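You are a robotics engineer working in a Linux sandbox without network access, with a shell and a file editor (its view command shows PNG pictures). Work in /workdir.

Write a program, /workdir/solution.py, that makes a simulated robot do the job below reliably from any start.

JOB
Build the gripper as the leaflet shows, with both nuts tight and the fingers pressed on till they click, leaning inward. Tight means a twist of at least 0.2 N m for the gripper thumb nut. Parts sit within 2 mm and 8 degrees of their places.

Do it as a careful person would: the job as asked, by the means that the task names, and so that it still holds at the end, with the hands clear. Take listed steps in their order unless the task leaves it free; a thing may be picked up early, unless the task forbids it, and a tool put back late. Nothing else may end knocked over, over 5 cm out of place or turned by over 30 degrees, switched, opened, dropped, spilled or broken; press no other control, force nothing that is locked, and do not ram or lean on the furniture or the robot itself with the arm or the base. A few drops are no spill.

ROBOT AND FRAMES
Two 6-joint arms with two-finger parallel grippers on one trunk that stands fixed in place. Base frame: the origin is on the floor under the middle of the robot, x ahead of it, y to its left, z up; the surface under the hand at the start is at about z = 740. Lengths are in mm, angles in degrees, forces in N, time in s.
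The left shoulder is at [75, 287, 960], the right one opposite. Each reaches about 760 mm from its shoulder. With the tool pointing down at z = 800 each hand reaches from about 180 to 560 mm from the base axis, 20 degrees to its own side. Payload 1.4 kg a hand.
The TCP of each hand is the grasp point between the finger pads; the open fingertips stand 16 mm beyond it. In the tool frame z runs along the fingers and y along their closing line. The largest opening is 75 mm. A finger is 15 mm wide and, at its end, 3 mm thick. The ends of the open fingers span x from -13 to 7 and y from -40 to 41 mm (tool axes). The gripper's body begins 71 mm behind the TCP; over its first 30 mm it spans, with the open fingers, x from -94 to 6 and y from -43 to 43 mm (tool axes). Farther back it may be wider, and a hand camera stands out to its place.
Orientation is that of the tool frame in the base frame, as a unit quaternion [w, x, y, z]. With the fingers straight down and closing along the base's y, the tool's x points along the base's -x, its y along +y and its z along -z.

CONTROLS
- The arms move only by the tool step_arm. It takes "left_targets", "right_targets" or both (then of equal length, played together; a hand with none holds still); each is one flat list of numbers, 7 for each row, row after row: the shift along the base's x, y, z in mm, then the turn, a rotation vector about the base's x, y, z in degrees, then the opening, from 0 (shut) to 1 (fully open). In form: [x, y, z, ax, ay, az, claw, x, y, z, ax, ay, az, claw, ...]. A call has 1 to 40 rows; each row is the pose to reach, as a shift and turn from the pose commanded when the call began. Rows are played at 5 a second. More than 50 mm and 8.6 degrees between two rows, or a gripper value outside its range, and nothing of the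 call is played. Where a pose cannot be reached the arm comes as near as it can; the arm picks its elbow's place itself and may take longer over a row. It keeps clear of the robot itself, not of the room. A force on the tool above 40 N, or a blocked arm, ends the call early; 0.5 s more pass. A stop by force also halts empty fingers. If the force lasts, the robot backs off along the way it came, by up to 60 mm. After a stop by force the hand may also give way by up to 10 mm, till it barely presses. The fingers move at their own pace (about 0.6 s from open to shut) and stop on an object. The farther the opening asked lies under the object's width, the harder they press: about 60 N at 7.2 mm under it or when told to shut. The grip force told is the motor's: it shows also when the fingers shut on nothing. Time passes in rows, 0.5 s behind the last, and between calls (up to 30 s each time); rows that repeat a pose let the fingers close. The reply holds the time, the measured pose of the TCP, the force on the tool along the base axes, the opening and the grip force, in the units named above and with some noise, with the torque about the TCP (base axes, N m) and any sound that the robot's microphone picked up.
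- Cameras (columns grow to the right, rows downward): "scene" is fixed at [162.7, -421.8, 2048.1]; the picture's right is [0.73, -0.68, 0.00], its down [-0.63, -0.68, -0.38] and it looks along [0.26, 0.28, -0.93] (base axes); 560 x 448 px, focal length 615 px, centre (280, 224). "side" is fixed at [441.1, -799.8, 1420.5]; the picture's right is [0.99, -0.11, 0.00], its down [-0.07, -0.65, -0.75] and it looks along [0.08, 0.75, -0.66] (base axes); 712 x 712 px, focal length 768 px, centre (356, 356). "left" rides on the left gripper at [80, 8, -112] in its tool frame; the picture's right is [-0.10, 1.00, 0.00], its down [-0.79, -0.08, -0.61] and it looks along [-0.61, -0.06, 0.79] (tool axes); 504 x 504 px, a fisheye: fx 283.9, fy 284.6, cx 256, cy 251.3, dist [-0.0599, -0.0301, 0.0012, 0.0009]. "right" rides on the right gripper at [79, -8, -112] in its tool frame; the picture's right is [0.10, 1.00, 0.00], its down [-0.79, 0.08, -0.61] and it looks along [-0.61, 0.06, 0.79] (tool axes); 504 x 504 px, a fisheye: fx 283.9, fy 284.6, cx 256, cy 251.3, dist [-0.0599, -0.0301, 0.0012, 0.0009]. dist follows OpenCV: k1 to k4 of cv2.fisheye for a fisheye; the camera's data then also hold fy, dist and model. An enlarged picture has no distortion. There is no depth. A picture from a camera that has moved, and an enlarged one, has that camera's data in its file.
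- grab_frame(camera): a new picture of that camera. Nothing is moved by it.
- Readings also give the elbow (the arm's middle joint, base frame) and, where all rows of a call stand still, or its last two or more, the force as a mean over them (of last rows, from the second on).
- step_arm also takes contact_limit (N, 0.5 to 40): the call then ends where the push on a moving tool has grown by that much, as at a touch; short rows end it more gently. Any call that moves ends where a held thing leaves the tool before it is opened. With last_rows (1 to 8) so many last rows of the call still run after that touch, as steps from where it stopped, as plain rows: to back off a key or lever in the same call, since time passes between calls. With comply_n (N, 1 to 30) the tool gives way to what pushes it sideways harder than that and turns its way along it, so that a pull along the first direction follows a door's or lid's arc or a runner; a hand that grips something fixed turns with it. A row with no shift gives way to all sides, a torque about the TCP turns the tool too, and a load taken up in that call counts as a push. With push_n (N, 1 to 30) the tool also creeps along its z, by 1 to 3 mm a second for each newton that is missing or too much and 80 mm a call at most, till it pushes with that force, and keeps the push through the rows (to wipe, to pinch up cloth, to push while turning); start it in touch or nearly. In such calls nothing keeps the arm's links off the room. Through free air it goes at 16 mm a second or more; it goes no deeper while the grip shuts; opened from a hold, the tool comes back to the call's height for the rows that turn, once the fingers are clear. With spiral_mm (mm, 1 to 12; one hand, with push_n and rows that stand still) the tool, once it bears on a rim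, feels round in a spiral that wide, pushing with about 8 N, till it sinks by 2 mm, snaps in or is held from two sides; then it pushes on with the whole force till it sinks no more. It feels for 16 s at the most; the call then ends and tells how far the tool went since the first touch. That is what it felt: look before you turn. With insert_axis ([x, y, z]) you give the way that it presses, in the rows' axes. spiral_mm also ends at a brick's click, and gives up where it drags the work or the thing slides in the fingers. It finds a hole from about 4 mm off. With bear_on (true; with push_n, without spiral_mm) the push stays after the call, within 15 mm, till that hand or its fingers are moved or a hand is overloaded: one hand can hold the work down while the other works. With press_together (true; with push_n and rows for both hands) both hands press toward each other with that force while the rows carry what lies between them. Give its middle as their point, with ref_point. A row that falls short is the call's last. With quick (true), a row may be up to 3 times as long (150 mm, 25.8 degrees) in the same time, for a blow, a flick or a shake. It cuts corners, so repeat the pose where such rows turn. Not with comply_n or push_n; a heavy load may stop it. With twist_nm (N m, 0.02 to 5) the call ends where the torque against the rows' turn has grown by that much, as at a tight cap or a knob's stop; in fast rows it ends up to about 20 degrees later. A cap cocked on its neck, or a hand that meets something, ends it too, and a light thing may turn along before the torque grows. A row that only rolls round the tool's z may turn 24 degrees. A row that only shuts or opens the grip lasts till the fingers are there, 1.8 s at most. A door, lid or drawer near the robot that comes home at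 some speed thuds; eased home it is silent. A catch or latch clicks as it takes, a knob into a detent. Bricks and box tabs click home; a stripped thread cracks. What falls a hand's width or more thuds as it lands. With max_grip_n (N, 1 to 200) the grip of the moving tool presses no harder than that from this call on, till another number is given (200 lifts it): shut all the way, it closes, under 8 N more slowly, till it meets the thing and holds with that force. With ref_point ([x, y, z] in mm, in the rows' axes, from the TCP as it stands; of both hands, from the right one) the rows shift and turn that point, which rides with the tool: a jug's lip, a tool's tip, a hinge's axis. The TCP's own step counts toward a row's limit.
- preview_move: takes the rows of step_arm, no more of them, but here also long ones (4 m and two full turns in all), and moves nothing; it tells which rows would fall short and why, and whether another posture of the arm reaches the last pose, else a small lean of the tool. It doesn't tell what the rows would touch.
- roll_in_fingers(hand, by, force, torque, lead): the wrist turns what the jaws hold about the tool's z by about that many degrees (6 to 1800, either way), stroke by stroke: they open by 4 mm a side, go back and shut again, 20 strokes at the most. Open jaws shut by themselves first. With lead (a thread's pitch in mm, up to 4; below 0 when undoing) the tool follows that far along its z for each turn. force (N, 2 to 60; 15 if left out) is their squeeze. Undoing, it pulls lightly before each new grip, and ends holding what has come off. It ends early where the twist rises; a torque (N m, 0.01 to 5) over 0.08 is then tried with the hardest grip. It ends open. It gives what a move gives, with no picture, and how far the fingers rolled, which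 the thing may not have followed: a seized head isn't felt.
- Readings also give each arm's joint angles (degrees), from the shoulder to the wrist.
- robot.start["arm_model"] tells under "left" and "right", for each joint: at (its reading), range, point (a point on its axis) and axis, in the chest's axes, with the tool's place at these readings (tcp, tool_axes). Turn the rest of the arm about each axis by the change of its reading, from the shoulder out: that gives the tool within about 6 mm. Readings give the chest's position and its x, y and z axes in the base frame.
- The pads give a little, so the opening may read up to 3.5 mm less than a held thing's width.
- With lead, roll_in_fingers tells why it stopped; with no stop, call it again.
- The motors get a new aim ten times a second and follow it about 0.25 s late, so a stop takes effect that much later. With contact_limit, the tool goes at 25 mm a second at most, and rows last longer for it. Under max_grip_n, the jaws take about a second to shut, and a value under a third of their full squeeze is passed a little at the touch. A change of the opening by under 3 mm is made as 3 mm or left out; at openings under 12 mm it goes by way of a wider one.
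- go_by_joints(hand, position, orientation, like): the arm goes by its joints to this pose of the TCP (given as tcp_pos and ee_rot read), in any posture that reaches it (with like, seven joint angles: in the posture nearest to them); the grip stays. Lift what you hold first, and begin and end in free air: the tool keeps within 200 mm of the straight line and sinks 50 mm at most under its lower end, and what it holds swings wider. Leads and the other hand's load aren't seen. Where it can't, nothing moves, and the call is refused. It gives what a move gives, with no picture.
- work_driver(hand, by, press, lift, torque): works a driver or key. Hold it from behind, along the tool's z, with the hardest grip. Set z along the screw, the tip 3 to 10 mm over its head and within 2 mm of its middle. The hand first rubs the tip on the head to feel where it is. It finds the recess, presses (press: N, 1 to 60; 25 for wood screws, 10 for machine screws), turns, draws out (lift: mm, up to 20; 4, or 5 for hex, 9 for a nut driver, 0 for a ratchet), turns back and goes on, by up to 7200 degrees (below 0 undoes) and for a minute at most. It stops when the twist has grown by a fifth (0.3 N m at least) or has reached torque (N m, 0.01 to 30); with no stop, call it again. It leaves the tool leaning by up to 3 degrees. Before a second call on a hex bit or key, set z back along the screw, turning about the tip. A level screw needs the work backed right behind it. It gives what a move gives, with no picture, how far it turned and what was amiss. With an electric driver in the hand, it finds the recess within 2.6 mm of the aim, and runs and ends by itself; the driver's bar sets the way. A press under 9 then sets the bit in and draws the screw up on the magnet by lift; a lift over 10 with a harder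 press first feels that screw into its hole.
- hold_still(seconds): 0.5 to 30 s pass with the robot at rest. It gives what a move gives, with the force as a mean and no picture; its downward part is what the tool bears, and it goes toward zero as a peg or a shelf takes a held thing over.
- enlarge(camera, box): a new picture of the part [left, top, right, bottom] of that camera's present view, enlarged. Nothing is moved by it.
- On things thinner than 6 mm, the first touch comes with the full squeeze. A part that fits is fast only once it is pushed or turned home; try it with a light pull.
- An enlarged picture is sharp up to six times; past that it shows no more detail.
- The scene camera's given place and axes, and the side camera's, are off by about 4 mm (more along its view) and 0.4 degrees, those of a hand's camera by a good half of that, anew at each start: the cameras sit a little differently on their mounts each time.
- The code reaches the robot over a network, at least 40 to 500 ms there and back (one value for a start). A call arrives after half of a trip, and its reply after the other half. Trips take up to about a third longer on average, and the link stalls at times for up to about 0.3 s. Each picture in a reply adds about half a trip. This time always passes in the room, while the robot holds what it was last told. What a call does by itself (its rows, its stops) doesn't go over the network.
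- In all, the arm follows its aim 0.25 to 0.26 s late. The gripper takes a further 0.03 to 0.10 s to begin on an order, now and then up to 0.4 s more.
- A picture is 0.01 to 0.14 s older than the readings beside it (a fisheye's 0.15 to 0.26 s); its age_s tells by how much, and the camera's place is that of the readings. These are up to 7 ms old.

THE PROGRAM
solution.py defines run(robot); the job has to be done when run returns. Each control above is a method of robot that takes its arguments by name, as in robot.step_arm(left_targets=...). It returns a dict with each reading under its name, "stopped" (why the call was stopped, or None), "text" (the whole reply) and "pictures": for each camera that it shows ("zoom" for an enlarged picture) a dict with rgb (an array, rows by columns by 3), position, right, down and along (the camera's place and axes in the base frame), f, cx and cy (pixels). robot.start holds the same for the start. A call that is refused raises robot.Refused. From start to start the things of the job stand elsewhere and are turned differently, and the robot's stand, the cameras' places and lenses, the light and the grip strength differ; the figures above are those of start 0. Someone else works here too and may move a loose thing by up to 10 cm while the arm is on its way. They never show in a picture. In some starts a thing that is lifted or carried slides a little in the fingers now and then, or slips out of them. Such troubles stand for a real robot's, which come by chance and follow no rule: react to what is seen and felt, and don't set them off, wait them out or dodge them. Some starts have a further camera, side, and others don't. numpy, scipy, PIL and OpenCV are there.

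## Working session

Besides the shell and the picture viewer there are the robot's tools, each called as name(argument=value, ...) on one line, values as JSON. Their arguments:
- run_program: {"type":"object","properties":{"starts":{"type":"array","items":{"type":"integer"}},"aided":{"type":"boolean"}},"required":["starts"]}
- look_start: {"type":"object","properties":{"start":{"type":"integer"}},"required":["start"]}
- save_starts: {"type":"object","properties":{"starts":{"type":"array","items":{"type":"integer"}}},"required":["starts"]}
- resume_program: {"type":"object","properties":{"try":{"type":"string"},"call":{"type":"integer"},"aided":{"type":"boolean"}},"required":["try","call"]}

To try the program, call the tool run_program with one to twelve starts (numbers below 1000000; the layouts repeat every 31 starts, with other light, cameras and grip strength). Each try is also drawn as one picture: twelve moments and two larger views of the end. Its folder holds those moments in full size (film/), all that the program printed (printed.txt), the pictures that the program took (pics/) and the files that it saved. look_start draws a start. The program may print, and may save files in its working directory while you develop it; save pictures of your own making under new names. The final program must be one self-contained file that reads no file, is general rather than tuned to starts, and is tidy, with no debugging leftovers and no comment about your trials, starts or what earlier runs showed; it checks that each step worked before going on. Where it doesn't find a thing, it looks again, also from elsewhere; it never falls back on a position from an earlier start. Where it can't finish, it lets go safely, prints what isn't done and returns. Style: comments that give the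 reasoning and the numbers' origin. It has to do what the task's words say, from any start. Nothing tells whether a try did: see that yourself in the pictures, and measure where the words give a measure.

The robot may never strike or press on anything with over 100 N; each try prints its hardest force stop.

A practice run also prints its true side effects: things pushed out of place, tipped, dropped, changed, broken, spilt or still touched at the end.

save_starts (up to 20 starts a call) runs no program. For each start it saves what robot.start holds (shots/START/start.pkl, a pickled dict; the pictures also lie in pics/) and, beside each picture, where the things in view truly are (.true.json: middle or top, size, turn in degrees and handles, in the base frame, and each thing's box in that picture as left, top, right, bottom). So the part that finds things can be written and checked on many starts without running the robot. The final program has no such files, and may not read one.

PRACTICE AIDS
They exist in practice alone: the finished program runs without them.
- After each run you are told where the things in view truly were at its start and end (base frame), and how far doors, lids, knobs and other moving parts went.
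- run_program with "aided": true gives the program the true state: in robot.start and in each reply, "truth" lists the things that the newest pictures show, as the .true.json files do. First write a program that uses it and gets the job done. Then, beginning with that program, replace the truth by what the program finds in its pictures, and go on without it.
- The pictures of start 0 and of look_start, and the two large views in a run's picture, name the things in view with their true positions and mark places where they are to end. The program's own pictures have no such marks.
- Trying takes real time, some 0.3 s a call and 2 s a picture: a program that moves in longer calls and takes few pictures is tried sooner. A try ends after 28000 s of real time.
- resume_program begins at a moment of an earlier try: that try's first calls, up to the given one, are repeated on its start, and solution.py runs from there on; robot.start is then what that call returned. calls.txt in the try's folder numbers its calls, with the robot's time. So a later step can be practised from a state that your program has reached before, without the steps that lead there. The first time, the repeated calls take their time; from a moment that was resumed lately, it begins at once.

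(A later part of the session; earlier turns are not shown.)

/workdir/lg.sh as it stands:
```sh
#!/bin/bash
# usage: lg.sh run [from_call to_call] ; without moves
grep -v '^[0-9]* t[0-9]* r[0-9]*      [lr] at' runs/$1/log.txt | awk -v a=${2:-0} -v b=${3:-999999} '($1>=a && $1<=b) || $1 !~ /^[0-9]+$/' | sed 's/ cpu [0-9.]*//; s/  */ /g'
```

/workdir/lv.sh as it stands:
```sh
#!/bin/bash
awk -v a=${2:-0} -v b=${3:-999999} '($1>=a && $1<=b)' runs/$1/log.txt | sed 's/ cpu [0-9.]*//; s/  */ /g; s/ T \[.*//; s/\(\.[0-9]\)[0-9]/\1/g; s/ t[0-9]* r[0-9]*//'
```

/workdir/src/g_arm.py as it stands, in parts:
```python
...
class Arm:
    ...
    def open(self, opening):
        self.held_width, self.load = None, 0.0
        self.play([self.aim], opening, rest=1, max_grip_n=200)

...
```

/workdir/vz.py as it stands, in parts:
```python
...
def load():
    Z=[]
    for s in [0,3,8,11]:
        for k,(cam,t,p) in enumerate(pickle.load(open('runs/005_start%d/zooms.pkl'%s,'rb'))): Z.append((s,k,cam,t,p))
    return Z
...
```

run_program(starts=[11,0,5,8], aided=true)

```text
start 11: the program ran to its end; ended at 1950 s after 1609 calls; force stops 0; side effects: none; picture: runs/023_start11/film.png
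truly, at the start (base frame, mm): gripper body middle [453.0, -5.0, 784.0], turned -26.0 degrees; servo motor middle [545.0, 180.0, 770.0], turned -90.0 degrees; guide frame middle [618.0, 245.0, 752.0], turned -90.0 degrees; brass pinion middle [545.0, 278.0, 749.0], turned 6.0 degrees; slotted cover middle [622.0, -245.0, 755.0], turned -90.0 degrees; brass spacer middle [545.0, 325.0, 750.0], turned -90.0 degrees; toothed slider middle [479.0, 266.0, 759.0], turned -90.0 degrees; rubber fingertip middle [564.0, -263.0, 757.0], turned -51.0 degrees; brass spacer middle [477.0, 325.0, 750.0], turned -90.0 degrees; toothed slider middle [479.0, 178.0, 759.0], turned -90.0 degrees; rubber fingertip middle [590.0, -147.0, 757.0], turned 99.0 degrees; gripper thumb nut middle [545.0, -320.0, 751.0], turned -90.0 degrees; gripper finger middle [540.0, -207.0, 754.0], turned -21.0 degrees; gripper thumb nut middle [498.0, -286.0, 751.0], turned -65.0 degrees; gripper finger middle [477.0, -177.0, 772.0], turned -90.0 degrees; gripper finger tray middle [550.0, -245.0, 746.0], turned -90.0 degrees
truly, at the end (base frame, mm): gripper body middle [322.0, -4.0, 784.0], turned -95.0 degrees; servo motor middle [323.0, 6.0, 782.0], turned -94.0 degrees; guide frame middle [323.0, -4.0, 801.0], turned 85.0 degrees; brass pinion middle [323.0, -4.0, 803.0], turned -65.0 degrees; slotted cover middle [323.0, -4.0, 812.0], turned 85.0 degrees; brass spacer middle [317.0, -70.0, 786.0], turned -169.0 degrees; toothed slider middle [330.0, -7.0, 814.0], turned -95.0 degrees; rubber fingertip middle [321.0, -21.0, 865.0], turned 86.0 degrees; brass spacer middle [328.0, 62.0, 786.0], turned -19.0 degrees; toothed slider middle [316.0, 0.0, 814.0], turned 86.0 degrees; rubber fingertip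 middle [324.0, 13.0, 865.0], turned 86.0 degrees; gripper thumb nut middle [317.0, -70.0, 822.0], turned 116.0 degrees; gripper finger middle [321.0, -26.0, 844.0], turned -94.0 degrees; gripper thumb nut middle [328.0, 62.0, 822.0], turned 131.0 degrees; gripper finger middle [324.0, 19.0, 844.0], turned 86.0 degrees
calls 1609 real 2272 cpu 56

start 0: the program ran to its end; ended at 18 s after 8 calls; force stops 0; side effects: none; picture: runs/023_start0/film.png
truly, at the start (base frame, mm): gripper body middle [520.0, -96.0, 784.0], turned -83.0 degrees; servo motor middle [548.0, 89.0, 770.0], turned -91.0 degrees; guide frame middle [622.0, 153.0, 752.0], turned -91.0 degrees; brass pinion middle [530.0, 170.0, 749.0], turned 75.0 degrees; slotted cover middle [622.0, -345.0, 755.0], turned -90.0 degrees; brass spacer middle [551.0, 234.0, 750.0], turned -91.0 degrees; toothed slider middle [484.0, 177.0, 759.0], turned -91.0 degrees; rubber fingertip middle [474.0, -381.0, 757.0], turned -96.0 degrees; brass spacer middle [483.0, 236.0, 750.0], turned -91.0 degrees; toothed slider middle [482.0, 89.0, 759.0], turned -91.0 degrees; rubber fingertip middle [542.0, -350.0, 757.0], turned 145.0 degrees; gripper thumb nut middle [519.0, -390.0, 751.0], turned 5.0 degrees; gripper finger middle [545.0, -277.0, 772.0], turned -90.0 degrees; gripper thumb nut middle [531.0, -434.0, 751.0], turned 12.0 degrees; gripper finger middle [480.0, -266.0, 754.0], turned 22.0 degrees; gripper drive tray middle [555.0, 154.0, 746.0], turned -91.0 degrees
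truly, at the end (base frame, mm): gripper body middle [520.0, -96.0, 784.0], turned -83.0 degrees; servo motor middle [548.0, 89.0, 770.0], turned -91.0 degrees; guide frame middle [622.0, 153.0, 752.0], turned -91.0 degrees; brass pinion middle [530.0, 170.0, 749.0], turned 75.0 degrees; slotted cover middle [622.0, -345.0, 755.0], turned -90.0 degrees; brass spacer middle [551.0, 234.0, 750.0], turned -91.0 degrees; toothed slider middle [484.0, 177.0, 759.0], turned -91.0 degrees; rubber fingertip middle [474.0, -381.0, 757.0], turned -96.0 degrees; brass spacer middle [483.0, 236.0, 750.0], turned -91.0 degrees; toothed slider middle [482.0, 89.0, 759.0], turned -91.0 degrees; rubber fingertip middle [542.0, -350.0, 757.0], turned 145.0 degrees; gripper thumb nut middle [519.0, -390.0, 751.0], turned 5.0 degrees; gripper finger middle [545.0, -277.0, 772.0], turned -90.0 degrees; gripper thumb nut middle [531.0, -434.0, 751.0], turned 12.0 degrees; gripper finger middle [480.0, -266.0, 754.0], turned 22.0 degrees; gripper finger tray middle [550.0, -345.0, 746.0], turned -90.0 degrees
Stopped('the left arm was stopped: stopped in row 21 (left hand): the arm was blocked; the commanded pose is now the measured one')
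calls 8 real 11 cpu 1

start 5: the program ran to its end; ended at 1807 s after 1721 calls; force stops 0; side effects: none; picture: runs/023_start5/film.png
truly, at the start (base frame, mm): gripper body middle [552.0, 4.0, 784.0], turned -121.0 degrees; servo motor middle [545.0, 180.0, 770.0], turned -90.0 degrees; guide frame middle [618.0, 245.0, 752.0], turned -90.0 degrees; brass pinion middle [545.0, 243.0, 749.0], turned -90.0 degrees; slotted cover middle [629.0, -239.0, 755.0], turned -89.0 degrees; brass spacer middle [545.0, 325.0, 750.0], turned -90.0 degrees; toothed slider middle [479.0, 266.0, 759.0], turned -90.0 degrees; rubber fingertip middle [555.0, -212.0, 757.0], turned 167.0 degrees; brass spacer middle [477.0, 325.0, 750.0], turned -90.0 degrees; toothed slider middle [479.0, 178.0, 759.0], turned -90.0 degrees; rubber fingertip middle [489.0, -208.0, 757.0], turned 160.0 degrees; gripper thumb nut middle [553.0, -314.0, 751.0], turned -89.0 degrees; gripper finger middle [548.0, -145.0, 754.0], turned -110.0 degrees; gripper thumb nut middle [504.0, -331.0, 751.0], turned -127.0 degrees; gripper finger middle [483.0, -172.0, 772.0], turned -89.0 degrees; gripper finger tray middle [557.0, -239.0, 746.0], turned -89.0 degrees
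truly, at the end (base frame, mm): gripper body middle [321.0, -9.0, 784.0], turned -99.0 degrees; servo motor middle [322.0, 1.0, 782.0], turned -99.0 degrees; guide frame middle [321.0, -9.0, 801.0], turned 81.0 degrees; brass pinion middle [321.0, -9.0, 803.0], turned -38.0 degrees; slotted cover middle [321.0, -9.0, 812.0], turned 81.0 degrees; brass spacer middle [310.0, -74.0, 786.0], turned -24.0 degrees; toothed slider middle [327.0, -15.0, 814.0], turned -99.0 degrees; rubber fingertip middle [318.0, -28.0, 865.0], turned -99.0 degrees; brass spacer middle [331.0, 57.0, 786.0], turned -141.0 degrees; toothed slider middle [315.0, -3.0, 814.0], turned 81.0 degrees; rubber fingertip middle [325.0, 10.0, 865.0], turned -99.0 degrees; gripper thumb nut middle [311.0, -74.0, 822.0], turned 112.0 degrees; gripper finger middle [317.0, -33.0, 844.0], turned -100.0 degrees; gripper thumb nut middle [331.0, 56.0, 822.0], turned 110.0 degrees; gripper finger middle [325.0, 15.0, 844.0], turned 81.0 degrees
calls 1721 real 2096 cpu 61

start 8: the program ran to its end; ended at 1 s after 3 calls; force stops 0; side effects: none; picture: runs/023_start8/film.png
truly, at the start (base frame, mm): gripper body middle [474.0, 3.0, 784.0], turned -150.0 degrees; servo motor middle [558.0, 169.0, 770.0], turned 63.0 degrees; guide frame middle [618.0, 245.0, 752.0], turned -90.0 degrees; brass pinion middle [545.0, 243.0, 749.0], turned -90.0 degrees; slotted cover middle [622.0, -245.0, 755.0], turned -90.0 degrees; brass spacer middle [545.0, 325.0, 750.0], turned -90.0 degrees; toothed slider middle [479.0, 266.0, 759.0], turned -90.0 degrees; rubber fingertip middle [555.0, -324.0, 757.0], turned -35.0 degrees; brass spacer middle [477.0, 325.0, 750.0], turned -90.0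 degrees; toothed slider middle [479.0, 178.0, 759.0], turned -90.0 degrees; rubber fingertip middle [509.0, -157.0, 757.0], turned 16.0 degrees; gripper thumb nut middle [563.0, -164.0, 751.0], turned 94.0 degrees; gripper finger middle [522.0, -199.0, 754.0], turned 52.0 degrees; gripper thumb nut middle [483.0, -306.0, 751.0], turned 46.0 degrees; gripper finger middle [477.0, -177.0, 772.0], turned -90.0 degrees; gripper finger tray middle [550.0, -245.0, 746.0], turned -90.0 degrees
truly, at the end (base frame, mm): gripper body middle [474.0, 3.0, 784.0], turned -150.0 degrees; servo motor middle [558.0, 169.0, 770.0], turned 63.0 degrees; guide frame middle [618.0, 245.0, 752.0], turned -90.0 degrees; brass pinion middle [545.0, 243.0, 749.0], turned -90.0 degrees; slotted cover middle [622.0, -245.0, 755.0], turned -90.0 degrees; brass spacer middle [545.0, 325.0, 750.0], turned -90.0 degrees; toothed slider middle [479.0, 266.0, 759.0], turned -90.0 degrees; rubber fingertip middle [555.0, -324.0, 757.0], turned -35.0 degrees; brass spacer middle [477.0, 325.0, 750.0], turned -90.0 degrees; toothed slider middle [479.0, 178.0, 759.0], turned -90.0 degrees; rubber fingertip middle [509.0, -157.0, 757.0], turned 16.0 degrees; gripper thumb nut middle [563.0, -164.0, 751.0], turned 94.0 degrees; gripper finger middle [522.0, -199.0, 754.0], turned 52.0 degrees; gripper thumb nut middle [483.0, -306.0, 751.0], turned 46.0 degrees; gripper finger middle [477.0, -177.0, 772.0], turned -90.0 degrees; gripper finger tray middle [550.0, -245.0, 746.0], turned -90.0 degrees
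Refused('1.0013333333333332 is not a number from 0 to 1')
calls 2 real 2 cpu 1
```

```bash
cd /workdir; ./lg.sh 023_start11 | grep -E 'PLAN|touched|BUILT|press|TEXT|STOP|EXC|NUT END|more' | cut -c1-230 | tail -120
```

```text
134 t171 r126 touched servo [2.18 -1.63 23.58 -0.57 -1.06 -0.00]
155 t193 r145 touched servo [-0.04 -0.23 4.02 0.11 -0.40 -0.31]
164 t201 r153 BUILT servo [-0.14 0.29 -0.04 0.37 -0.24 0.07]
164 t201 r153 PLAN spacer left cost 1.77 width 16.00 goal 19 tilt 0.00 0.09
228 t273 r215 touched spacer [-0.55 -0.74 0.89 -0.12 0.59 -0.32]
237 t281 r221 BUILT spacer [-0.17 -0.25 -0.04 -0.10 -0.12 -0.06]
237 t281 r221 PLAN spacer left cost 1.77 width 16.00 goal 5 tilt 0.00 0.12
307 t357 r285 touched spacer [-0.13 0.61 0.31 -0.09 0.95 -0.06]
316 t365 r291 BUILT spacer [-0.02 0.33 -0.03 -0.00 -0.14 0.02]
316 t365 r292 PLAN frame left cost 6.79 width 6.60 goal 1 tilt 4.00 4.04
368 t428 r351 touched frame [0.26 -0.39 35.22 -0.34 0.32 1.90]
386 t447 r373 touched frame [0.30 0.02 0.98 -0.23 -0.46 1.26]
395 t455 r380 BUILT frame [0.07 -0.05 0.05 -0.00 -0.38 0.40]
395 t455 r380 PLAN pinion left cost 0.08 width 26.50 goal 11 tilt 0.00 0.40
452 t520 r442 touched pinion [0.27 0.13 0.38 -0.40 -0.24 -0.07]
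461 t528 r450 BUILT pinion [0.24 -0.02 0.08 0.08 0.02 0.02]
461 t528 r450 PLAN slider left cost 0.07 width 12.00 goal 0 tilt 0.00 0.35
525 t598 r509 touched slider [-0.01 0.51 -0.26 0.00 -0.41 0.03]
534 t606 r516 BUILT slider [-0.29 0.27 0.18 -0.17 0.01 -0.24]
534 t606 r516 PLAN slider left cost 0.03 width 12.00 goal 0 tilt 0.00 0.15
593 t677 r590 touched slider [1.04 -1.64 -0.22 -0.67 -0.33 -0.11]
602 t685 r599 BUILT slider [-0.01 -0.48 0.15 0.03 0.33 0.28]
602 t685 r605 PLAN cover right cost 26.23 width 21.50 goal None tilt 7.00 7.00
648 t751 r651 PLAN cover right cost 0.93 width 58.00 goal 1 tilt 0.01 0.12
711 t819 r732 touched cover [0.15 -0.30 3.48 2.90 -0.42 -0.52]
720 t827 r741 BUILT cover [-0.19 0.74 0.35 1.84 -0.25 -0.37]
720 t827 r741 PLAN nut right cost 0.05 width 25.30 goal 2 tilt 0.00 0.27
785 t905 r808 touched nut [-0.50 -0.29 -2.29 0.12 0.31 0.49]
904 t1101 r1052 STOP stopped in row 17 (right hand): the torque grew by the amount asked; the commanded pose is now the measured one
916 t1116 r1066 more 0.78 0.21 [-1.10 -3.00 2.20]
917 t1117 r1068 more 3.14 0.20 [-3.50 -3.60 1.00]
918 t1118 r1071 more 3.21 0.20 [-1.60 -3.10 1.10]
919 t1119 r1073 more 3.38 0.17 [-3.40 -2.40 2.10]
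920 t1120 r1075 more 2.12 0.24 [-1.70 -3.30 0.20]
921 t1121 r1078 more 3.02 0.34 [-2.70 -3.50 2.00]
922 t1122 r1081 more 2.76 0.43 [1.20 0.00 1.20]
923 t1123 r1084 more 2.28 0.43 [-1.90 -3.70 1.20]
924 t1124 r1087 more 2.89 0.56 [-4.50 -6.60 2.30]
925 t1125 r1090 more 2.57 0.60 [-3.00 -5.00 -0.60]
933 t1132 r1098 NUT END body [324.52 -7.72] -89.44
933 t1132 r1098 PLAN nut right cost 2.64 width 25.30 goal 6 tilt 0.00 0.43
996 t1208 r1178 touched nut [-0.45 0.11 0.96 -0.50 -0.72 0.72]
1119 t1406 r1432 STOP stopped in row 17 (right hand): the torque grew by the amount asked; the commanded pose is now the measured one
1131 t1421 r1447 more 1.11 0.28 [2.70 0.60 0.50]
1132 t1422 r1449 more 2.74 0.31 [-3.20 -8.60 -0.20]
1133 t1423 r1452 more 3.41 0.20 [-1.80 -5.60 -0.20]
1134 t1424 r1455 more 3.37 0.17 [-3.00 -6.50 0.60]
1135 t1425 r1457 more 2.40 0.21 [-2.40 -4.90 -0.50]
1136 t1426 r1461 more 2.71 0.32 [-0.20 -0.70 0.60]
1137 t1427 r1463 more 2.50 0.40 [-1.70 -5.90 0.20]
1138 t1428 r1466 more 2.88 0.41 [-2.50 -6.20 0.20]
1139 t1429 r1468 more 2.50 0.52 [-2.80 -9.10 0.10]
1140 t1430 r1471 more 2.83 0.51 [-2.20 -8.40 -0.30]
1148 t1437 r1479 NUT END body [321.19 -4.29] -94.52
1148 t1437 r1480 PLAN finger right cost 20.05 width 6.00 goal None tilt 40.00 50.00
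1203 t1503 r1526 PLAN finger right cost 0.05 width 20.00 goal 0 tilt 0.02 0.23
1268 t1573 r1607 touched finger [-0.07 0.73 -0.94 0.24 -0.05 0.28]
1269 t1574 r1610 press 9.70 [0.29 0.57 -1.45 0.22 -0.06 0.14] 19.10
1270 t1575 r1613 press 11.20 [0.09 -0.16 -2.90 0.20 -0.26 0.04] 19.10
1271 t1576 r1615 press 11.50 [0.21 -0.30 -3.09 0.22 -0.52 -0.01] 19.10
1272 t1577 r1617 press 12.70 [0.14 -0.10 -3.43 0.28 -0.54 0.05] 19.10
1273 t1578 r1620 press 14.80 [0.11 -0.13 -3.66 0.27 -0.56 0.04] 19.10
1274 t1579 r1622 TEXT heard: snap
1274 t1579 r1622 press 16.20 [-0.02 0.14 -4.69 0.32 -0.63 0.02] 19.10
1275 t1580 r1625 press 18.40 [-0.05 0.31 -4.91 0.34 -0.65 0.02] 19.10
1276 t1581 r1627 press 19.40 [0.12 0.32 -5.08 0.36 -0.67 0.02] 19.10
1277 t1582 r1629 press 19.90 [0.07 0.42 -5.37 0.37 -0.67 0.01] 19.10
1278 t1583 r1632 press 20.80 [0.20 0.45 -5.64 0.39 -0.69 -0.01] 19.10
1279 t1584 r1634 press 24.30 [-0.22 0.34 -5.87 0.35 -0.65 0.04] 19.10
1280 t1585 r1636 press 25.90 [0.02 0.34 -6.00 0.32 -0.74 0.05] 19.10
1281 t1586 r1639 press 27.20 [-0.07 0.50 -6.23 0.32 -0.76 -0.04] 19.10
1282 t1587 r1641 press 29.10 [-0.47 0.23 -6.74 0.26 -0.71 0.07] 19.10
1283 t1588 r1644 press 28.50 [-0.57 -0.52 -9.47 -0.04 -0.48 -0.02] 19.10
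1284 t1589 r1646 press 30.30 [-0.95 -0.69 -10.68 -0.12 -0.41 -0.03] 19.10
1285 t1589 r1648 touched finger [-0.16 0.06 -9.38 -0.24 -0.33 0.37]
1294 t1598 r1660 BUILT finger [0.40 -0.34 -0.12 0.05 -0.37 0.58]
1294 t1598 r1660 PLAN finger right cost 1.35 width 20.00 goal 0 tilt 0.00 0.12
1369 t1684 r1770 touched finger [0.86 0.03 2.50 0.93 -0.28 -0.35]
1370 t1686 r1773 press 10.00 [1.50 0.12 2.10 0.99 -0.35 -0.55] 19.10
1371 t1686 r1776 press 11.40 [1.44 0.02 1.25 1.27 -0.54 -0.55] 19.10
1372 t1688 r1778 press 12.90 [1.44 -0.02 0.82 1.32 -0.58 -0.54] 19.10
1373 t1688 r1780 TEXT heard: snap
1373 t1688 r1780 press 13.00 [1.45 -0.15 -0.19 1.41 -0.62 -0.57] 19.10
1374 t1689 r1782 press 15.00 [1.81 -0.31 -0.38 1.50 -0.70 -0.62] 19.10
1375 t1690 r1785 press 15.70 [1.76 -0.33 -0.78 1.74 -0.97 -0.58] 19.10
1376 t1691 r1787 press 17.90 [1.53 0.02 -0.94 1.76 -0.99 -0.57] 19.10
1377 t1692 r1789 press 17.90 [1.21 0.20 -1.31 1.75 -0.99 -0.53] 19.10
1378 t1693 r1791 press 19.90 [1.24 0.44 -1.53 1.77 -1.03 -0.51] 19.10
1379 t1694 r1793 press 19.80 [1.09 0.39 -1.67 1.73 -1.01 -0.50] 19.10
1380 t1695 r1796 press 20.80 [0.97 0.47 -2.01 1.60 -0.93 -0.46] 19.10
1381 t1696 r1798 press 21.70 [0.79 0.71 -2.16 1.59 -0.95 -0.43] 19.10
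1382 t1697 r1801 press 23.10 [0.86 0.66 -2.40 1.60 -0.94 -0.46] 19.10
1383 t1698 r1804 press 27.10 [0.96 0.58 -2.58 1.53 -1.00 -0.41] 19.10
1384 t1699 r1807 press 26.00 [0.72 0.66 -3.28 1.41 -0.83 -0.41] 19.10
1385 t1700 r1810 press 27.70 [0.61 0.33 -3.66 1.34 -0.80 -0.42] 19.10
1386 t1701 r1812 press 31.20 [0.02 -0.48 -4.95 1.17 -0.66 -0.43] 19.10
1387 t1701 r1814 touched finger [0.81 -2.38 -4.33 -0.02 -0.35 -0.65]
1396 t1710 r1824 BUILT finger [0.48 0.05 0.02 0.05 -0.52 -0.04]
1396 t1710 r1824 PLAN tip right cost 2.56 width 20.80 goal 1 tilt 10.00 9.88
1469 t1793 r1956 touched tip [0.32 0.92 -2.12 -1.56 -0.57 0.06]
1470 t1794 r1962 press 13.50 [1.05 1.15 -2.75 -1.48 -0.54 -0.19] 20.80
1471 t1795 r1966 press 16.40 [1.28 1.30 -3.08 -1.46 -0.55 -0.21] 20.80
1472 t1796 r1970 press 19.40 [1.42 1.31 -3.35 -1.41 -0.56 -0.35] 20.80
1473 t1797 r1973 press 20.90 [1.56 1.07 -4.70 -1.29 -0.68 -0.41] 20.80
1474 t1797 r1975 touched tip [0.44 0.98 -2.60 -2.61 -0.63 -0.25]
1483 t1806 r1988 BUILT tip [0.10 -0.13 -0.03 0.59 -0.01 -0.08]
1483 t1806 r1988 PLAN tip right cost 7.91 width 13.00 goal 0 tilt 20.00 19.69
1544 t1872 r2063 touched tip [0.01 1.03 19.85 0.13 0.38 0.71]
1552 t1882 r2092 touched tip [1.51 1.33 19.42 0.50 -0.53 0.92]
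1560 t1891 r2121 touched tip [1.79 1.15 19.19 0.93 -0.86 0.23]
1569 t1902 r2158 touched tip [2.89 1.44 19.38 0.44 -8.87 -0.28]
1580 t1914 r2198 touched tip [2.85 1.13 19.00 0.95 -1.44 -0.59]
1593 t1929 r2242 touched tip [3.76 -0.21 6.35 1.73 -1.68 0.12]
1594 t1930 r2246 press 14.20 [4.01 -0.11 5.60 1.75 -1.74 0.13] 12.50
1595 t1931 r2248 press 16.60 [3.97 -0.07 4.61 1.80 -1.76 0.14] 12.50
1596 t1932 r2251 press 17.70 [4.00 -0.36 2.68 1.91 -1.85 0.05] 12.50
1597 t1933 r2253 press 18.60 [4.08 -0.21 1.55 1.98 -1.90 0.10] 12.50
1598 t1934 r2256 press 20.90 [4.04 -0.34 -0.15 2.12 -1.99 0.08] 12.50
1599 t1934 r2257 touched tip [3.51 0.09 1.57 1.95 -3.90 0.02]
1608 t1942 r2269 BUILT tip [-0.28 -0.54 1.05 0.76 -6.07 1.03]
```

View /workdir/runs/023_start11/film.png

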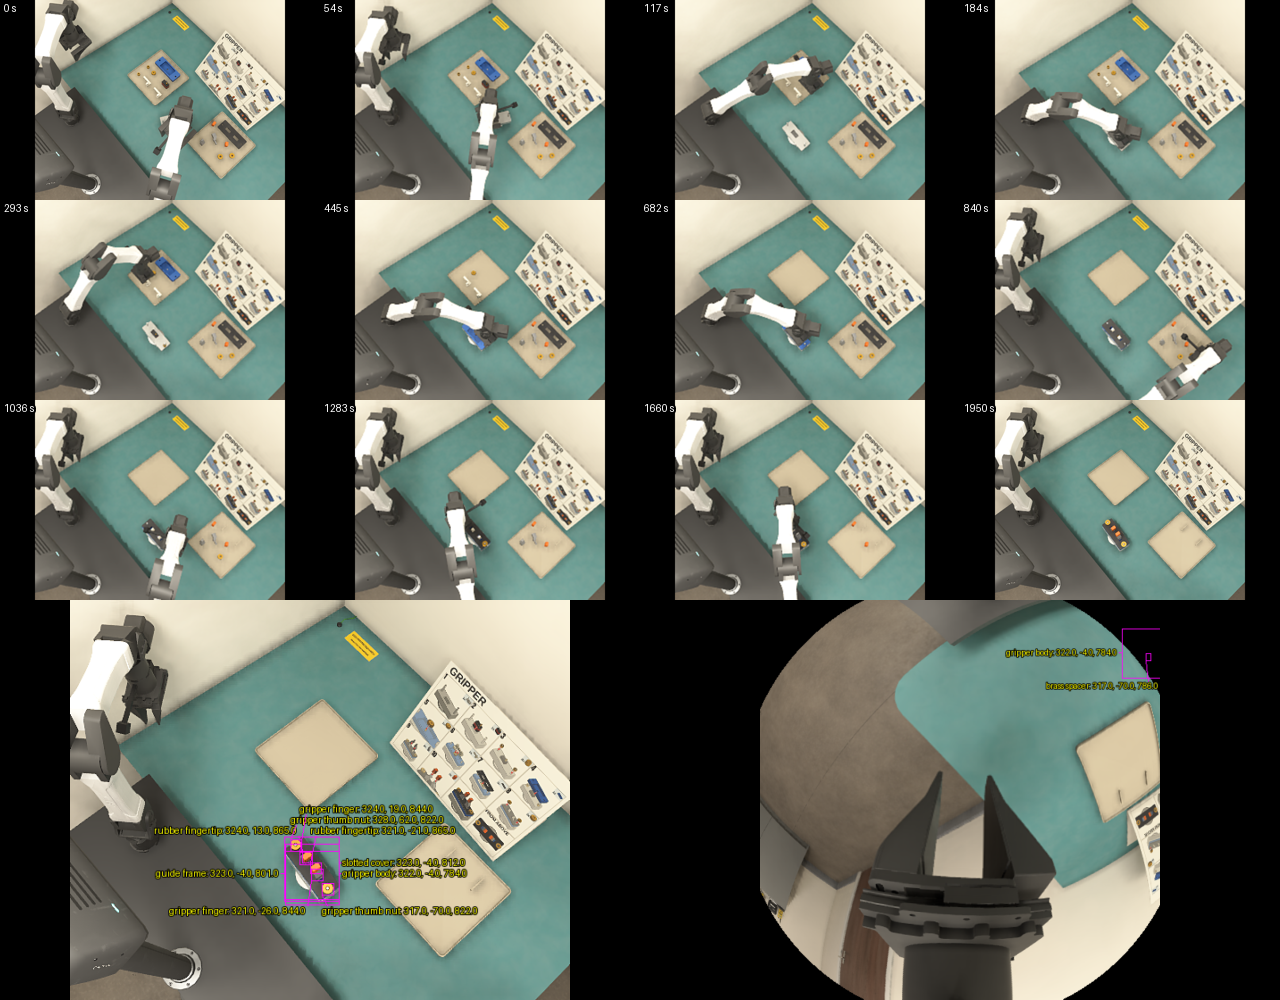

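```bash
cd /workdir && ./lg.sh 023_start5 | grep -E 'PLAN|touched|BUILT|TEXT|STOP|EXC|NUT END|more' | cut -c1-200 | sed 's/cost//' | tail -120; ./lg.sh 023_start5 | grep -B3 -A1 'snap' | cut -c1-150; ls pics; tail -5 runs/023_start0/log.txt | cut -c1-200
```

```text
12 t25 r16 PLAN body right  7.75 width 58.00 goal 1 tilt 30.00 30.00
74 t82 r60 PLAN servo left  3.31 width 20.00 goal 0 tilt 0.00 0.01
155 t160 r120 touched servo [0.02 0.94 0.83 0.74 -0.39 0.17]
164 t167 r126 BUILT servo [-0.10 0.06 -0.01 0.63 -0.31 0.12]
164 t167 r126 PLAN spacer left  1.76 width 16.00 goal 5 tilt 0.00 0.04
234 t230 r185 touched spacer [0.53 -0.01 -1.15 -0.02 -0.14 0.14]
243 t237 r192 BUILT spacer [0.15 -0.25 0.05 0.09 0.01 -0.01]
243 t237 r192 PLAN spacer left  1.76 width 16.00 goal 21 tilt 0.00 0.07
307 t297 r242 touched spacer [-0.57 -0.46 -1.04 0.06 -0.41 0.08]
316 t303 r247 BUILT spacer [-0.53 0.04 0.07 -0.07 -0.07 0.00]
316 t303 r248 PLAN frame left  6.80 width 6.60 goal 1 tilt 4.00 4.08
366 t358 r301 touched frame [0.06 -0.73 22.38 -0.68 -0.68 -0.30]
373 t365 r311 touched frame [-0.36 -0.69 22.03 -0.58 -1.14 -0.21]
380 t373 r321 touched frame [-0.26 -0.90 21.84 -0.50 -1.35 -0.40]
387 t380 r331 touched frame [-0.11 -0.90 22.39 -0.48 -1.37 -0.44]
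394 t387 r341 touched frame [-0.28 -1.00 21.82 -0.43 -1.69 -0.62]
401 t394 r350 touched frame [-0.23 -1.00 21.96 -0.41 -1.65 -0.62]
437 t424 r381 touched frame [-0.09 -0.02 35.45 -0.41 -0.21 -0.58]
445 t432 r391 touched frame [-0.19 0.92 35.30 -0.20 0.22 -0.27]
453 t440 r402 touched frame [1.85 0.41 35.41 -0.00 -0.96 0.46]
461 t448 r412 touched frame [-1.17 0.92 35.38 -0.08 -0.32 0.68]
469 t456 r423 touched frame [-0.40 0.54 35.38 -0.08 1.10 -0.62]
477 t464 r436 touched frame [-0.73 -0.17 34.79 -0.35 0.34 -0.61]
523 t501 r477 touched frame [0.43 -0.72 0.29 -0.94 -1.14 0.55]
532 t507 r483 BUILT frame [-0.06 -0.06 0.01 -0.17 -0.22 0.09]
532 t507 r483 PLAN pinion left  0.33 width 26.50 goal 11 tilt 0.00 0.71
592 t561 r530 touched pinion [0.75 -0.24 0.17 -0.07 -0.63 0.05]
601 t568 r538 BUILT pinion [0.23 -0.08 0.08 0.07 -0.07 -0.03]
601 t568 r539 PLAN slider left  0.08 width 12.00 goal 0 tilt 0.00 0.41
654 t624 r590 touched slider [0.49 1.48 8.82 -0.03 -0.53 -0.35]
662 t637 r610 touched slider [0.99 0.91 8.17 0.42 -1.14 -0.24]
670 t650 r636 touched slider [-1.00 -1.84 -0.94 -0.07 -0.42 -0.40]
679 t658 r645 BUILT slider [-0.56 -0.79 0.11 0.19 -0.28 -0.31]
679 t658 r645 PLAN slider left  0.06 width 12.00 goal 0 tilt 0.00 0.31
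740 t724 r706 touched slider [-0.42 1.45 -0.62 -0.28 0.04 -0.34]
749 t733 r718 BUILT slider [-0.16 1.06 -0.30 0.00 0.17 -0.20]
749 t733 r724 PLAN cover right  28.04 width 21.50 goal None tilt 10.00 10.00
794 t788 r761 PLAN cover right  0.95 width 58.00 goal 1 tilt 0.00 0.23
846 t836 r801 touched cover [0.38 0.50 19.34 -0.22 -0.43 0.04]
861 t850 r824 touched cover [-0.06 -0.58 0.53 -0.12 -0.64 -0.19]
869 t856 r831 BUILT cover [0.12 0.14 0.06 -0.09 -0.12 -0.00]
869 t856 r831 PLAN nut right  0.07 width 25.30 goal 2 tilt 0.00 0.36
922 t913 r893 touched nut [0.68 -0.06 0.56 -0.87 0.54 -0.20]
1027 t1080 r1130 STOP stopped in row 13 (right hand): the torque grew by the amount asked; the commanded pose is now the measured one
1038 t1092 r1141 more 0.95 0.41 [2.10 -0.70 -0.80]
1039 t1092 r1143 more 2.51 0.34 [-0.90 -3.20 0.20]
1040 t1093 r1145 more 3.07 0.38 [2.40 -0.30 0.60]
1041 t1094 r1147 more 3.29 0.26 [-1.70 -3.40 0.40]
1042 t1095 r1149 more 3.54 0.21 [-0.60 -1.20 0.60]
1043 t1096 r1150 more 2.86 0.22 [-0.40 -1.70 -0.40]
1044 t1096 r1152 more 2.43 0.23 [-2.00 -3.10 -0.10]
1045 t1097 r1155 more 2.68 0.48 [0.60 -0.20 -0.10]
1046 t1098 r1157 more 2.48 0.38 [0.30 -2.90 -0.10]
1047 t1099 r1159 more 2.81 0.48 [-1.90 -3.40 -0.10]
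1055 t1105 r1165 NUT END body [318.99 -7.88] -95.37
1055 t1105 r1166 PLAN nut right  0.06 width 25.30 goal 3 tilt 0.00 0.33
1113 t1168 r1234 touched nut [0.21 -0.32 1.09 -0.52 -0.43 0.16]
1230 t1342 r1468 STOP stopped in row 15 (right hand): the torque grew by the amount asked; the commanded pose is now the measured one
1240 t1354 r1479 more 0.46 0.30 [1.30 -2.00 0.20]
1241 t1354 r1481 more 2.66 0.40 [0.90 -4.90 -0.60]
1242 t1355 r1484 more 3.04 0.54 [-3.90 -10.50 -0.30]
1243 t1356 r1486 more 2.72 0.57 [4.60 1.50 0.40]
1244 t1357 r1489 more 2.40 0.53 [0.60 -4.30 0.10]
1245 t1358 r1491 more 3.20 0.56 [-2.30 -8.60 0.80]
1246 t1358 r1493 more 3.01 0.49 [0.00 -5.40 -0.20]
1247 t1359 r1495 more 2.87 0.48 [-0.60 -5.90 -0.20]
1248 t1360 r1497 more 3.11 0.42 [-1.50 -5.70 0.70]
1249 t1361 r1499 more 3.91 0.27 [-5.20 -11.40 -0.40]
1257 t1367 r1505 NUT END body [319.24 -10.92] -99.29
1257 t1367 r1506 PLAN finger right  37.67 width 18.00 goal None tilt 20.00 20.00
1306 t1417 r1545 PLAN finger right  20.00 width 6.00 goal None tilt 40.00 50.00
1353 t1464 r1586 PLAN finger right  0.01 width 20.00 goal 0 tilt 0.03 0.02
1415 t1520 r1651 touched finger [0.31 0.47 -0.16 -0.24 0.01 -0.50]
1421 t1526 r1665 TEXT heard: snap
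1432 t1534 r1687 touched finger [0.06 0.39 -6.13 -1.41 0.23 -0.54]
1441 t1542 r1697 BUILT finger [0.45 -0.17 -0.03 -0.16 0.18 -0.19]
1441 t1542 r1697 PLAN finger right  0.09 width 20.00 goal 0 tilt 0.00 0.47
1513 t1611 r1780 touched finger [1.05 0.25 0.59 -0.11 -0.14 -0.45]
1518 t1615 r1789 TEXT heard: snap
1533 t1626 r1816 touched finger [0.32 -0.61 -7.54 0.07 -0.31 -0.59]
1542 t1634 r1825 BUILT finger [0.04 -0.40 -0.08 -0.12 -0.74 0.22]
1542 t1634 r1825 PLAN tip right  1.72 width 13.00 goal 1 tilt 0.00 0.02
1619 t1707 r1922 touched tip [0.39 0.31 0.33 1.10 -2.37 0.53]
1626 t1712 r1942 touched tip [0.53 0.41 0.38 1.79 -3.85 0.51]
1635 t1719 r1952 BUILT tip [-0.36 0.13 2.70 0.67 -4.08 1.96]
1635 t1719 r1952 PLAN tip right  0.11 width 20.80 goal 0 tilt 0.00 0.37
1699 t1784 r2052 touched tip [0.47 1.69 5.11 0.24 -0.66 0.05]
1711 t1793 r2082 touched tip [0.85 1.75 -3.38 -2.49 -0.96 0.04]
1720 t1800 r2092 BUILT tip [-0.15 0.38 0.12 0.20 -0.27 0.03]
1418 t1523 r1659 press 10.00 [-0.03 -0.75 -0.51 -0.38 -0.31 -0.51] 19.20
1419 t1524 r1661 press 11.60 [0.19 -0.92 -0.67 -0.50 -0.43 -0.53] 19.20
1420 t1525 r1663 press 15.20 [0.27 -0.64 -1.25 -0.50 -0.50 -0.51] 19.20
1421 t1526 r1665 TEXT heard: snap
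1421 t1526 r1665 press 14.70 [-0.03 -0.51 -2.10 -0.55 -0.64 -0.50] 19.20
--
1515 t1613 r1784 press 10.70 [0.31 -0.59 0.40 0.02 -0.22 -0.42] 19.20
1516 t1614 r1785 press 11.30 [0.55 -0.38 0.45 0.18 -0.35 -0.40] 19.20
1517 t1614 r1787 press 12.80 [0.61 -0.42 0.21 0.16 -0.35 -0.41] 19.20
1518 t1615 r1789 TEXT heard: snap
1518 t1615 r1789 press 13.90 [0.43 -0.18 -1.19 0.28 -0.33 -0.42] 19.20
leaflet.png
m.png
m1.png
m2.png
  File "/workdir/src/g_arm.py", line 177, in play
    raise Stopped(f"the {self.hand} arm was stopped: {self.reply['stopped']}")
g_arm.Stopped: the left arm was stopped: stopped in row 21 (left hand): the arm was blocked; the commanded pose is now the measured one

8 t18 r11 END
```

```bash
cd /workdir && ./lv.sh 023_start0 | cut -c1-250; cat runs/023_start0/calls.txt | cut -c1-200; cat runs/023_start0/joints.txt; python - <<'E'
import pickle,numpy as np
for s in range(31):
    st=pickle.load(open('shots/%d/start.pkl'%s,'rb'))
    print(s,st['left_tcp_pos'],st['right_tcp_pos'],st['left_width'],st['right_width'],list(st['pictures']),st['chest position'])
E
```

```text
0 layout 0
3 r at [239.9 -480.9 978.3] moved [-58.1 -331.4 -30.4 -0.6 1.2 -45.2] aim+ [-58.1 -330.7 -28.7] lead [0.0 0.9 1.7] w 75.0 F [3.1 -2.3 1.2]
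4 l at [394.4 122.0 962.5] moved [139.7 23.7 -54.3 0.5 -9.6 0.3] aim+ [145.5 24.8 -56.9] lead [5.5 1.1 -2.5] w 75.0 F [-5.2 1.4 -1.6]
5 m1 tray +15 q 0.5 n 804 d [16.9 4.1 10.0 -0.1 -3.8 4.2] sd [1.2 1.1 1.3] sw -0.0%
6 l at [465.7 121.7 894.0] moved [75.4 -5.4 -68.4 0.3 -3.8 22.8] aim+ [76.2 -6.1 -67.1] lead [4.3 1.3 -3.9] w 75.0 F [-6.4 2.4 -1.6]
7 m2 tray +15 q 0.6 n 763 d [-0.7 1.2 -1.4 0.0 -0.1 0.4] sd [0.9 1.0 1.0] sw -0.0%
8 TEXT the left forearm leant on something, up to 19 N
8 TEXT stops so far: 1
8 STOP stopped in row 21 (left hand): the arm was blocked; the commanded pose is now the measured one
8 l at [310.4 419.9 972.9] moved [-156.2 299.5 77.5 -7.2 6.9 13.4] aim+ [-161.9 303.1 76.1] lead [0.0 0.0 0.0] w 75.0 F [-1.0 -3.3 -1.6]
8 EXC Traceback (most recent call last):
8 END
1 0.1 s enlarge
2 0.5 s enlarge
3 5.3 s step_arm
4 8.8 s step_arm
5 9.0 s grab_frame
6 12.3 s step_arm
7 12.5 s grab_frame
8 17.5 s step_arm
3 -1 5.30 -44.999 6.525 98.191 75.993 90.304 0.193 -45.006 5.729 98.562 75.715 89.999 -0.004 3.100 -2.300 1.200 0.020 0.090 -0.030
4 1 8.80 26.912 24.357 77.912 69.020 94.302 26.696 26.507 25.189 77.299 68.546 94.450 26.154 -5.200 1.400 -1.600 -0.010 0.060 0.050
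6 1 12.30 23.252 38.790 70.518 60.020 98.422 45.526 22.982 39.700 69.895 59.746 98.823 46.164 -6.400 2.400 -1.600 -0.040 0.010 -0.050
8 1 17.50 -27.634 7.862 98.201 70.037 88.304 8.523 -27.634 7.862 98.201 70.037 88.304 8.523 -1.000 -3.300 -1.600 -0.090 -0.030 -0.030
0 [254.3, 98.6, 1016.7] [298.1, -149.1, 1008.4] 75.0 75.0 ['scene', 'right', 'left', 'side'] [0.1, -0.1, 959.9]
1 [265.2, 67.8, 996.1] [307.9, -123.0, 975.8] 75.0 75.0 ['scene', 'right', 'left', 'side'] [-0.0, -0.1, 960.0]
2 [256.3, 469.4, 972.9] [268.7, -457.1, 971.8] 74.9 74.9 ['scene', 'right', 'left', 'side'] [-0.2, -0.2, 960.1]
3 [313.2, 112.4, 974.1] [305.5, -131.8, 973.5] 74.9 74.9 ['scene', 'right', 'left', 'side'] [-0.1, -0.2, 960.1]
4 [238.2, 494.0, 971.7] [284.1, -431.5, 970.8] 75.0 75.0 ['scene', 'right', 'left', 'side'] [0.1, -0.1, 959.9]
5 [233.6, 495.8, 972.3] [287.2, -429.9, 971.4] 75.0 75.0 ['scene', 'right', 'left', 'side'] [0.1, -0.1, 960.0]
6 [257.8, 85.6, 1015.5] [301.5, -139.4, 973.0] 75.0 75.0 ['scene', 'right', 'left', 'side'] [0.0, -0.2, 960.0]
7 [224.0, 502.0, 1003.5] [293.2, -418.1, 970.8] 75.0 75.0 ['scene', 'right', 'left', 'side'] [0.1, 0.1, 960.0]
8 [234.9, 494.1, 1007.3] [284.9, -428.7, 971.6] 75.1 75.1 ['scene', 'right', 'left', 'side'] [0.1, 0.2, 960.0]
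9 [234.3, 495.8, 972.4] [287.1, -430.3, 971.4] 75.0 75.0 ['scene', 'right', 'left', 'side'] [-0.0, -0.2, 959.9]
10 [338.9, 203.3, 972.9] [284.8, -424.0, 968.9] 75.0 75.0 ['scene', 'right', 'left', 'side'] [0.0, 0.0, 959.9]
11 [234.8, 493.8, 1030.8] [320.9, -90.8, 973.8] 74.9 74.9 ['scene', 'right', 'left', 'side'] [-0.1, -0.3, 960.0]
12 [254.0, 475.6, 971.1] [270.9, -448.7, 971.8] 75.0 75.0 ['scene', 'right', 'left', 'side'] [-0.0, -0.1, 959.8]
13 [252.9, 471.8, 972.0] [271.2, -452.6, 1023.1] 75.0 75.0 ['scene', 'right', 'left', 'side'] [0.0, -0.2, 960.0]
14 [339.9, 205.7, 973.1] [316.0, -103.7, 974.1] 75.0 75.0 ['scene', 'right', 'left', 'side'] [0.1, -0.1, 959.9]
15 [239.9, 487.0, 1008.9] [282.0, -439.0, 972.0] 75.0 75.0 ['scene', 'right', 'left', 'side'] [0.1, 0.2, 960.0]
16 [251.2, 479.1, 1023.7] [272.5, -446.0, 972.5] 75.1 75.1 ['scene', 'right', 'left', 'side'] [-0.1, -0.2, 959.8]
17 [237.9, 495.9, 971.4] [284.3, -432.7, 971.0] 74.9 74.9 ['scene', 'right', 'left', 'side'] [0.0, 0.0, 960.0]
18 [360.7, 226.3, 973.1] [289.5, -422.2, 969.7] 74.9 74.9 ['scene', 'right', 'left', 'side'] [0.2, 0.1, 960.0]
19 [305.5, 331.5, 972.3] [304.6, -388.6, 970.8] 75.1 75.1 ['scene', 'right', 'left', 'side'] [-0.1, 0.1, 959.9]
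20 [239.2, 489.5, 971.4] [282.2, -434.4, 971.5] 75.0 75.0 ['scene', 'right', 'left', 'side'] [-0.0, -0.1, 960.1]
21 [320.4, 232.4, 973.4] [285.1, -433.8, 971.9] 75.2 75.2 ['scene', 'right', 'left', 'side'] [0.1, 0.0, 959.9]
22 [341.3, 197.7, 973.9] [274.0, -447.6, 971.9] 75.0 75.0 ['scene', 'right', 'left', 'side'] [0.0, -0.1, 960.2]
23 [231.5, 497.1, 1004.7] [288.2, -426.7, 973.3] 75.0 75.0 ['scene', 'right', 'left', 'side'] [-0.1, 0.0, 960.1]
24 [320.1, 233.8, 973.4] [280.8, -434.1, 970.1] 75.0 75.0 ['scene', 'right', 'left', 'side'] [-0.2, 0.0, 960.2]
25 [258.8, 83.9, 1013.2] [291.0, -164.1, 1027.6] 75.1 75.1 ['scene', 'right', 'left', 'side'] [-0.1, 0.0, 960.0]
26 [315.8, 101.7, 974.5] [308.3, -129.2, 973.7] 75.0 75.0 ['scene', 'right', 'left', 'side'] [0.0, 0.1, 960.0]
27 [365.6, 216.2, 973.5] [285.8, -430.9, 971.5] 74.9 74.9 ['scene', 'right', 'left', 'side'] [-0.0, 0.0, 959.9]
28 [254.3, 472.0, 972.4] [310.3, -118.9, 995.3] 75.1 75.1 ['scene', 'right', 'left', 'side'] [-0.2, -0.0, 960.0]
29 [318.7, 95.9, 974.6] [339.8, -201.0, 973.3] 75.0 75.0 ['scene', 'right', 'left', 'side'] [0.1, 0.1, 960.0]
30 [318.6, 234.2, 996.4] [296.0, -406.5, 969.0] 74.9 74.9 ['scene', 'right', 'left', 'side'] [-0.1, 0.1, 959.9]
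```

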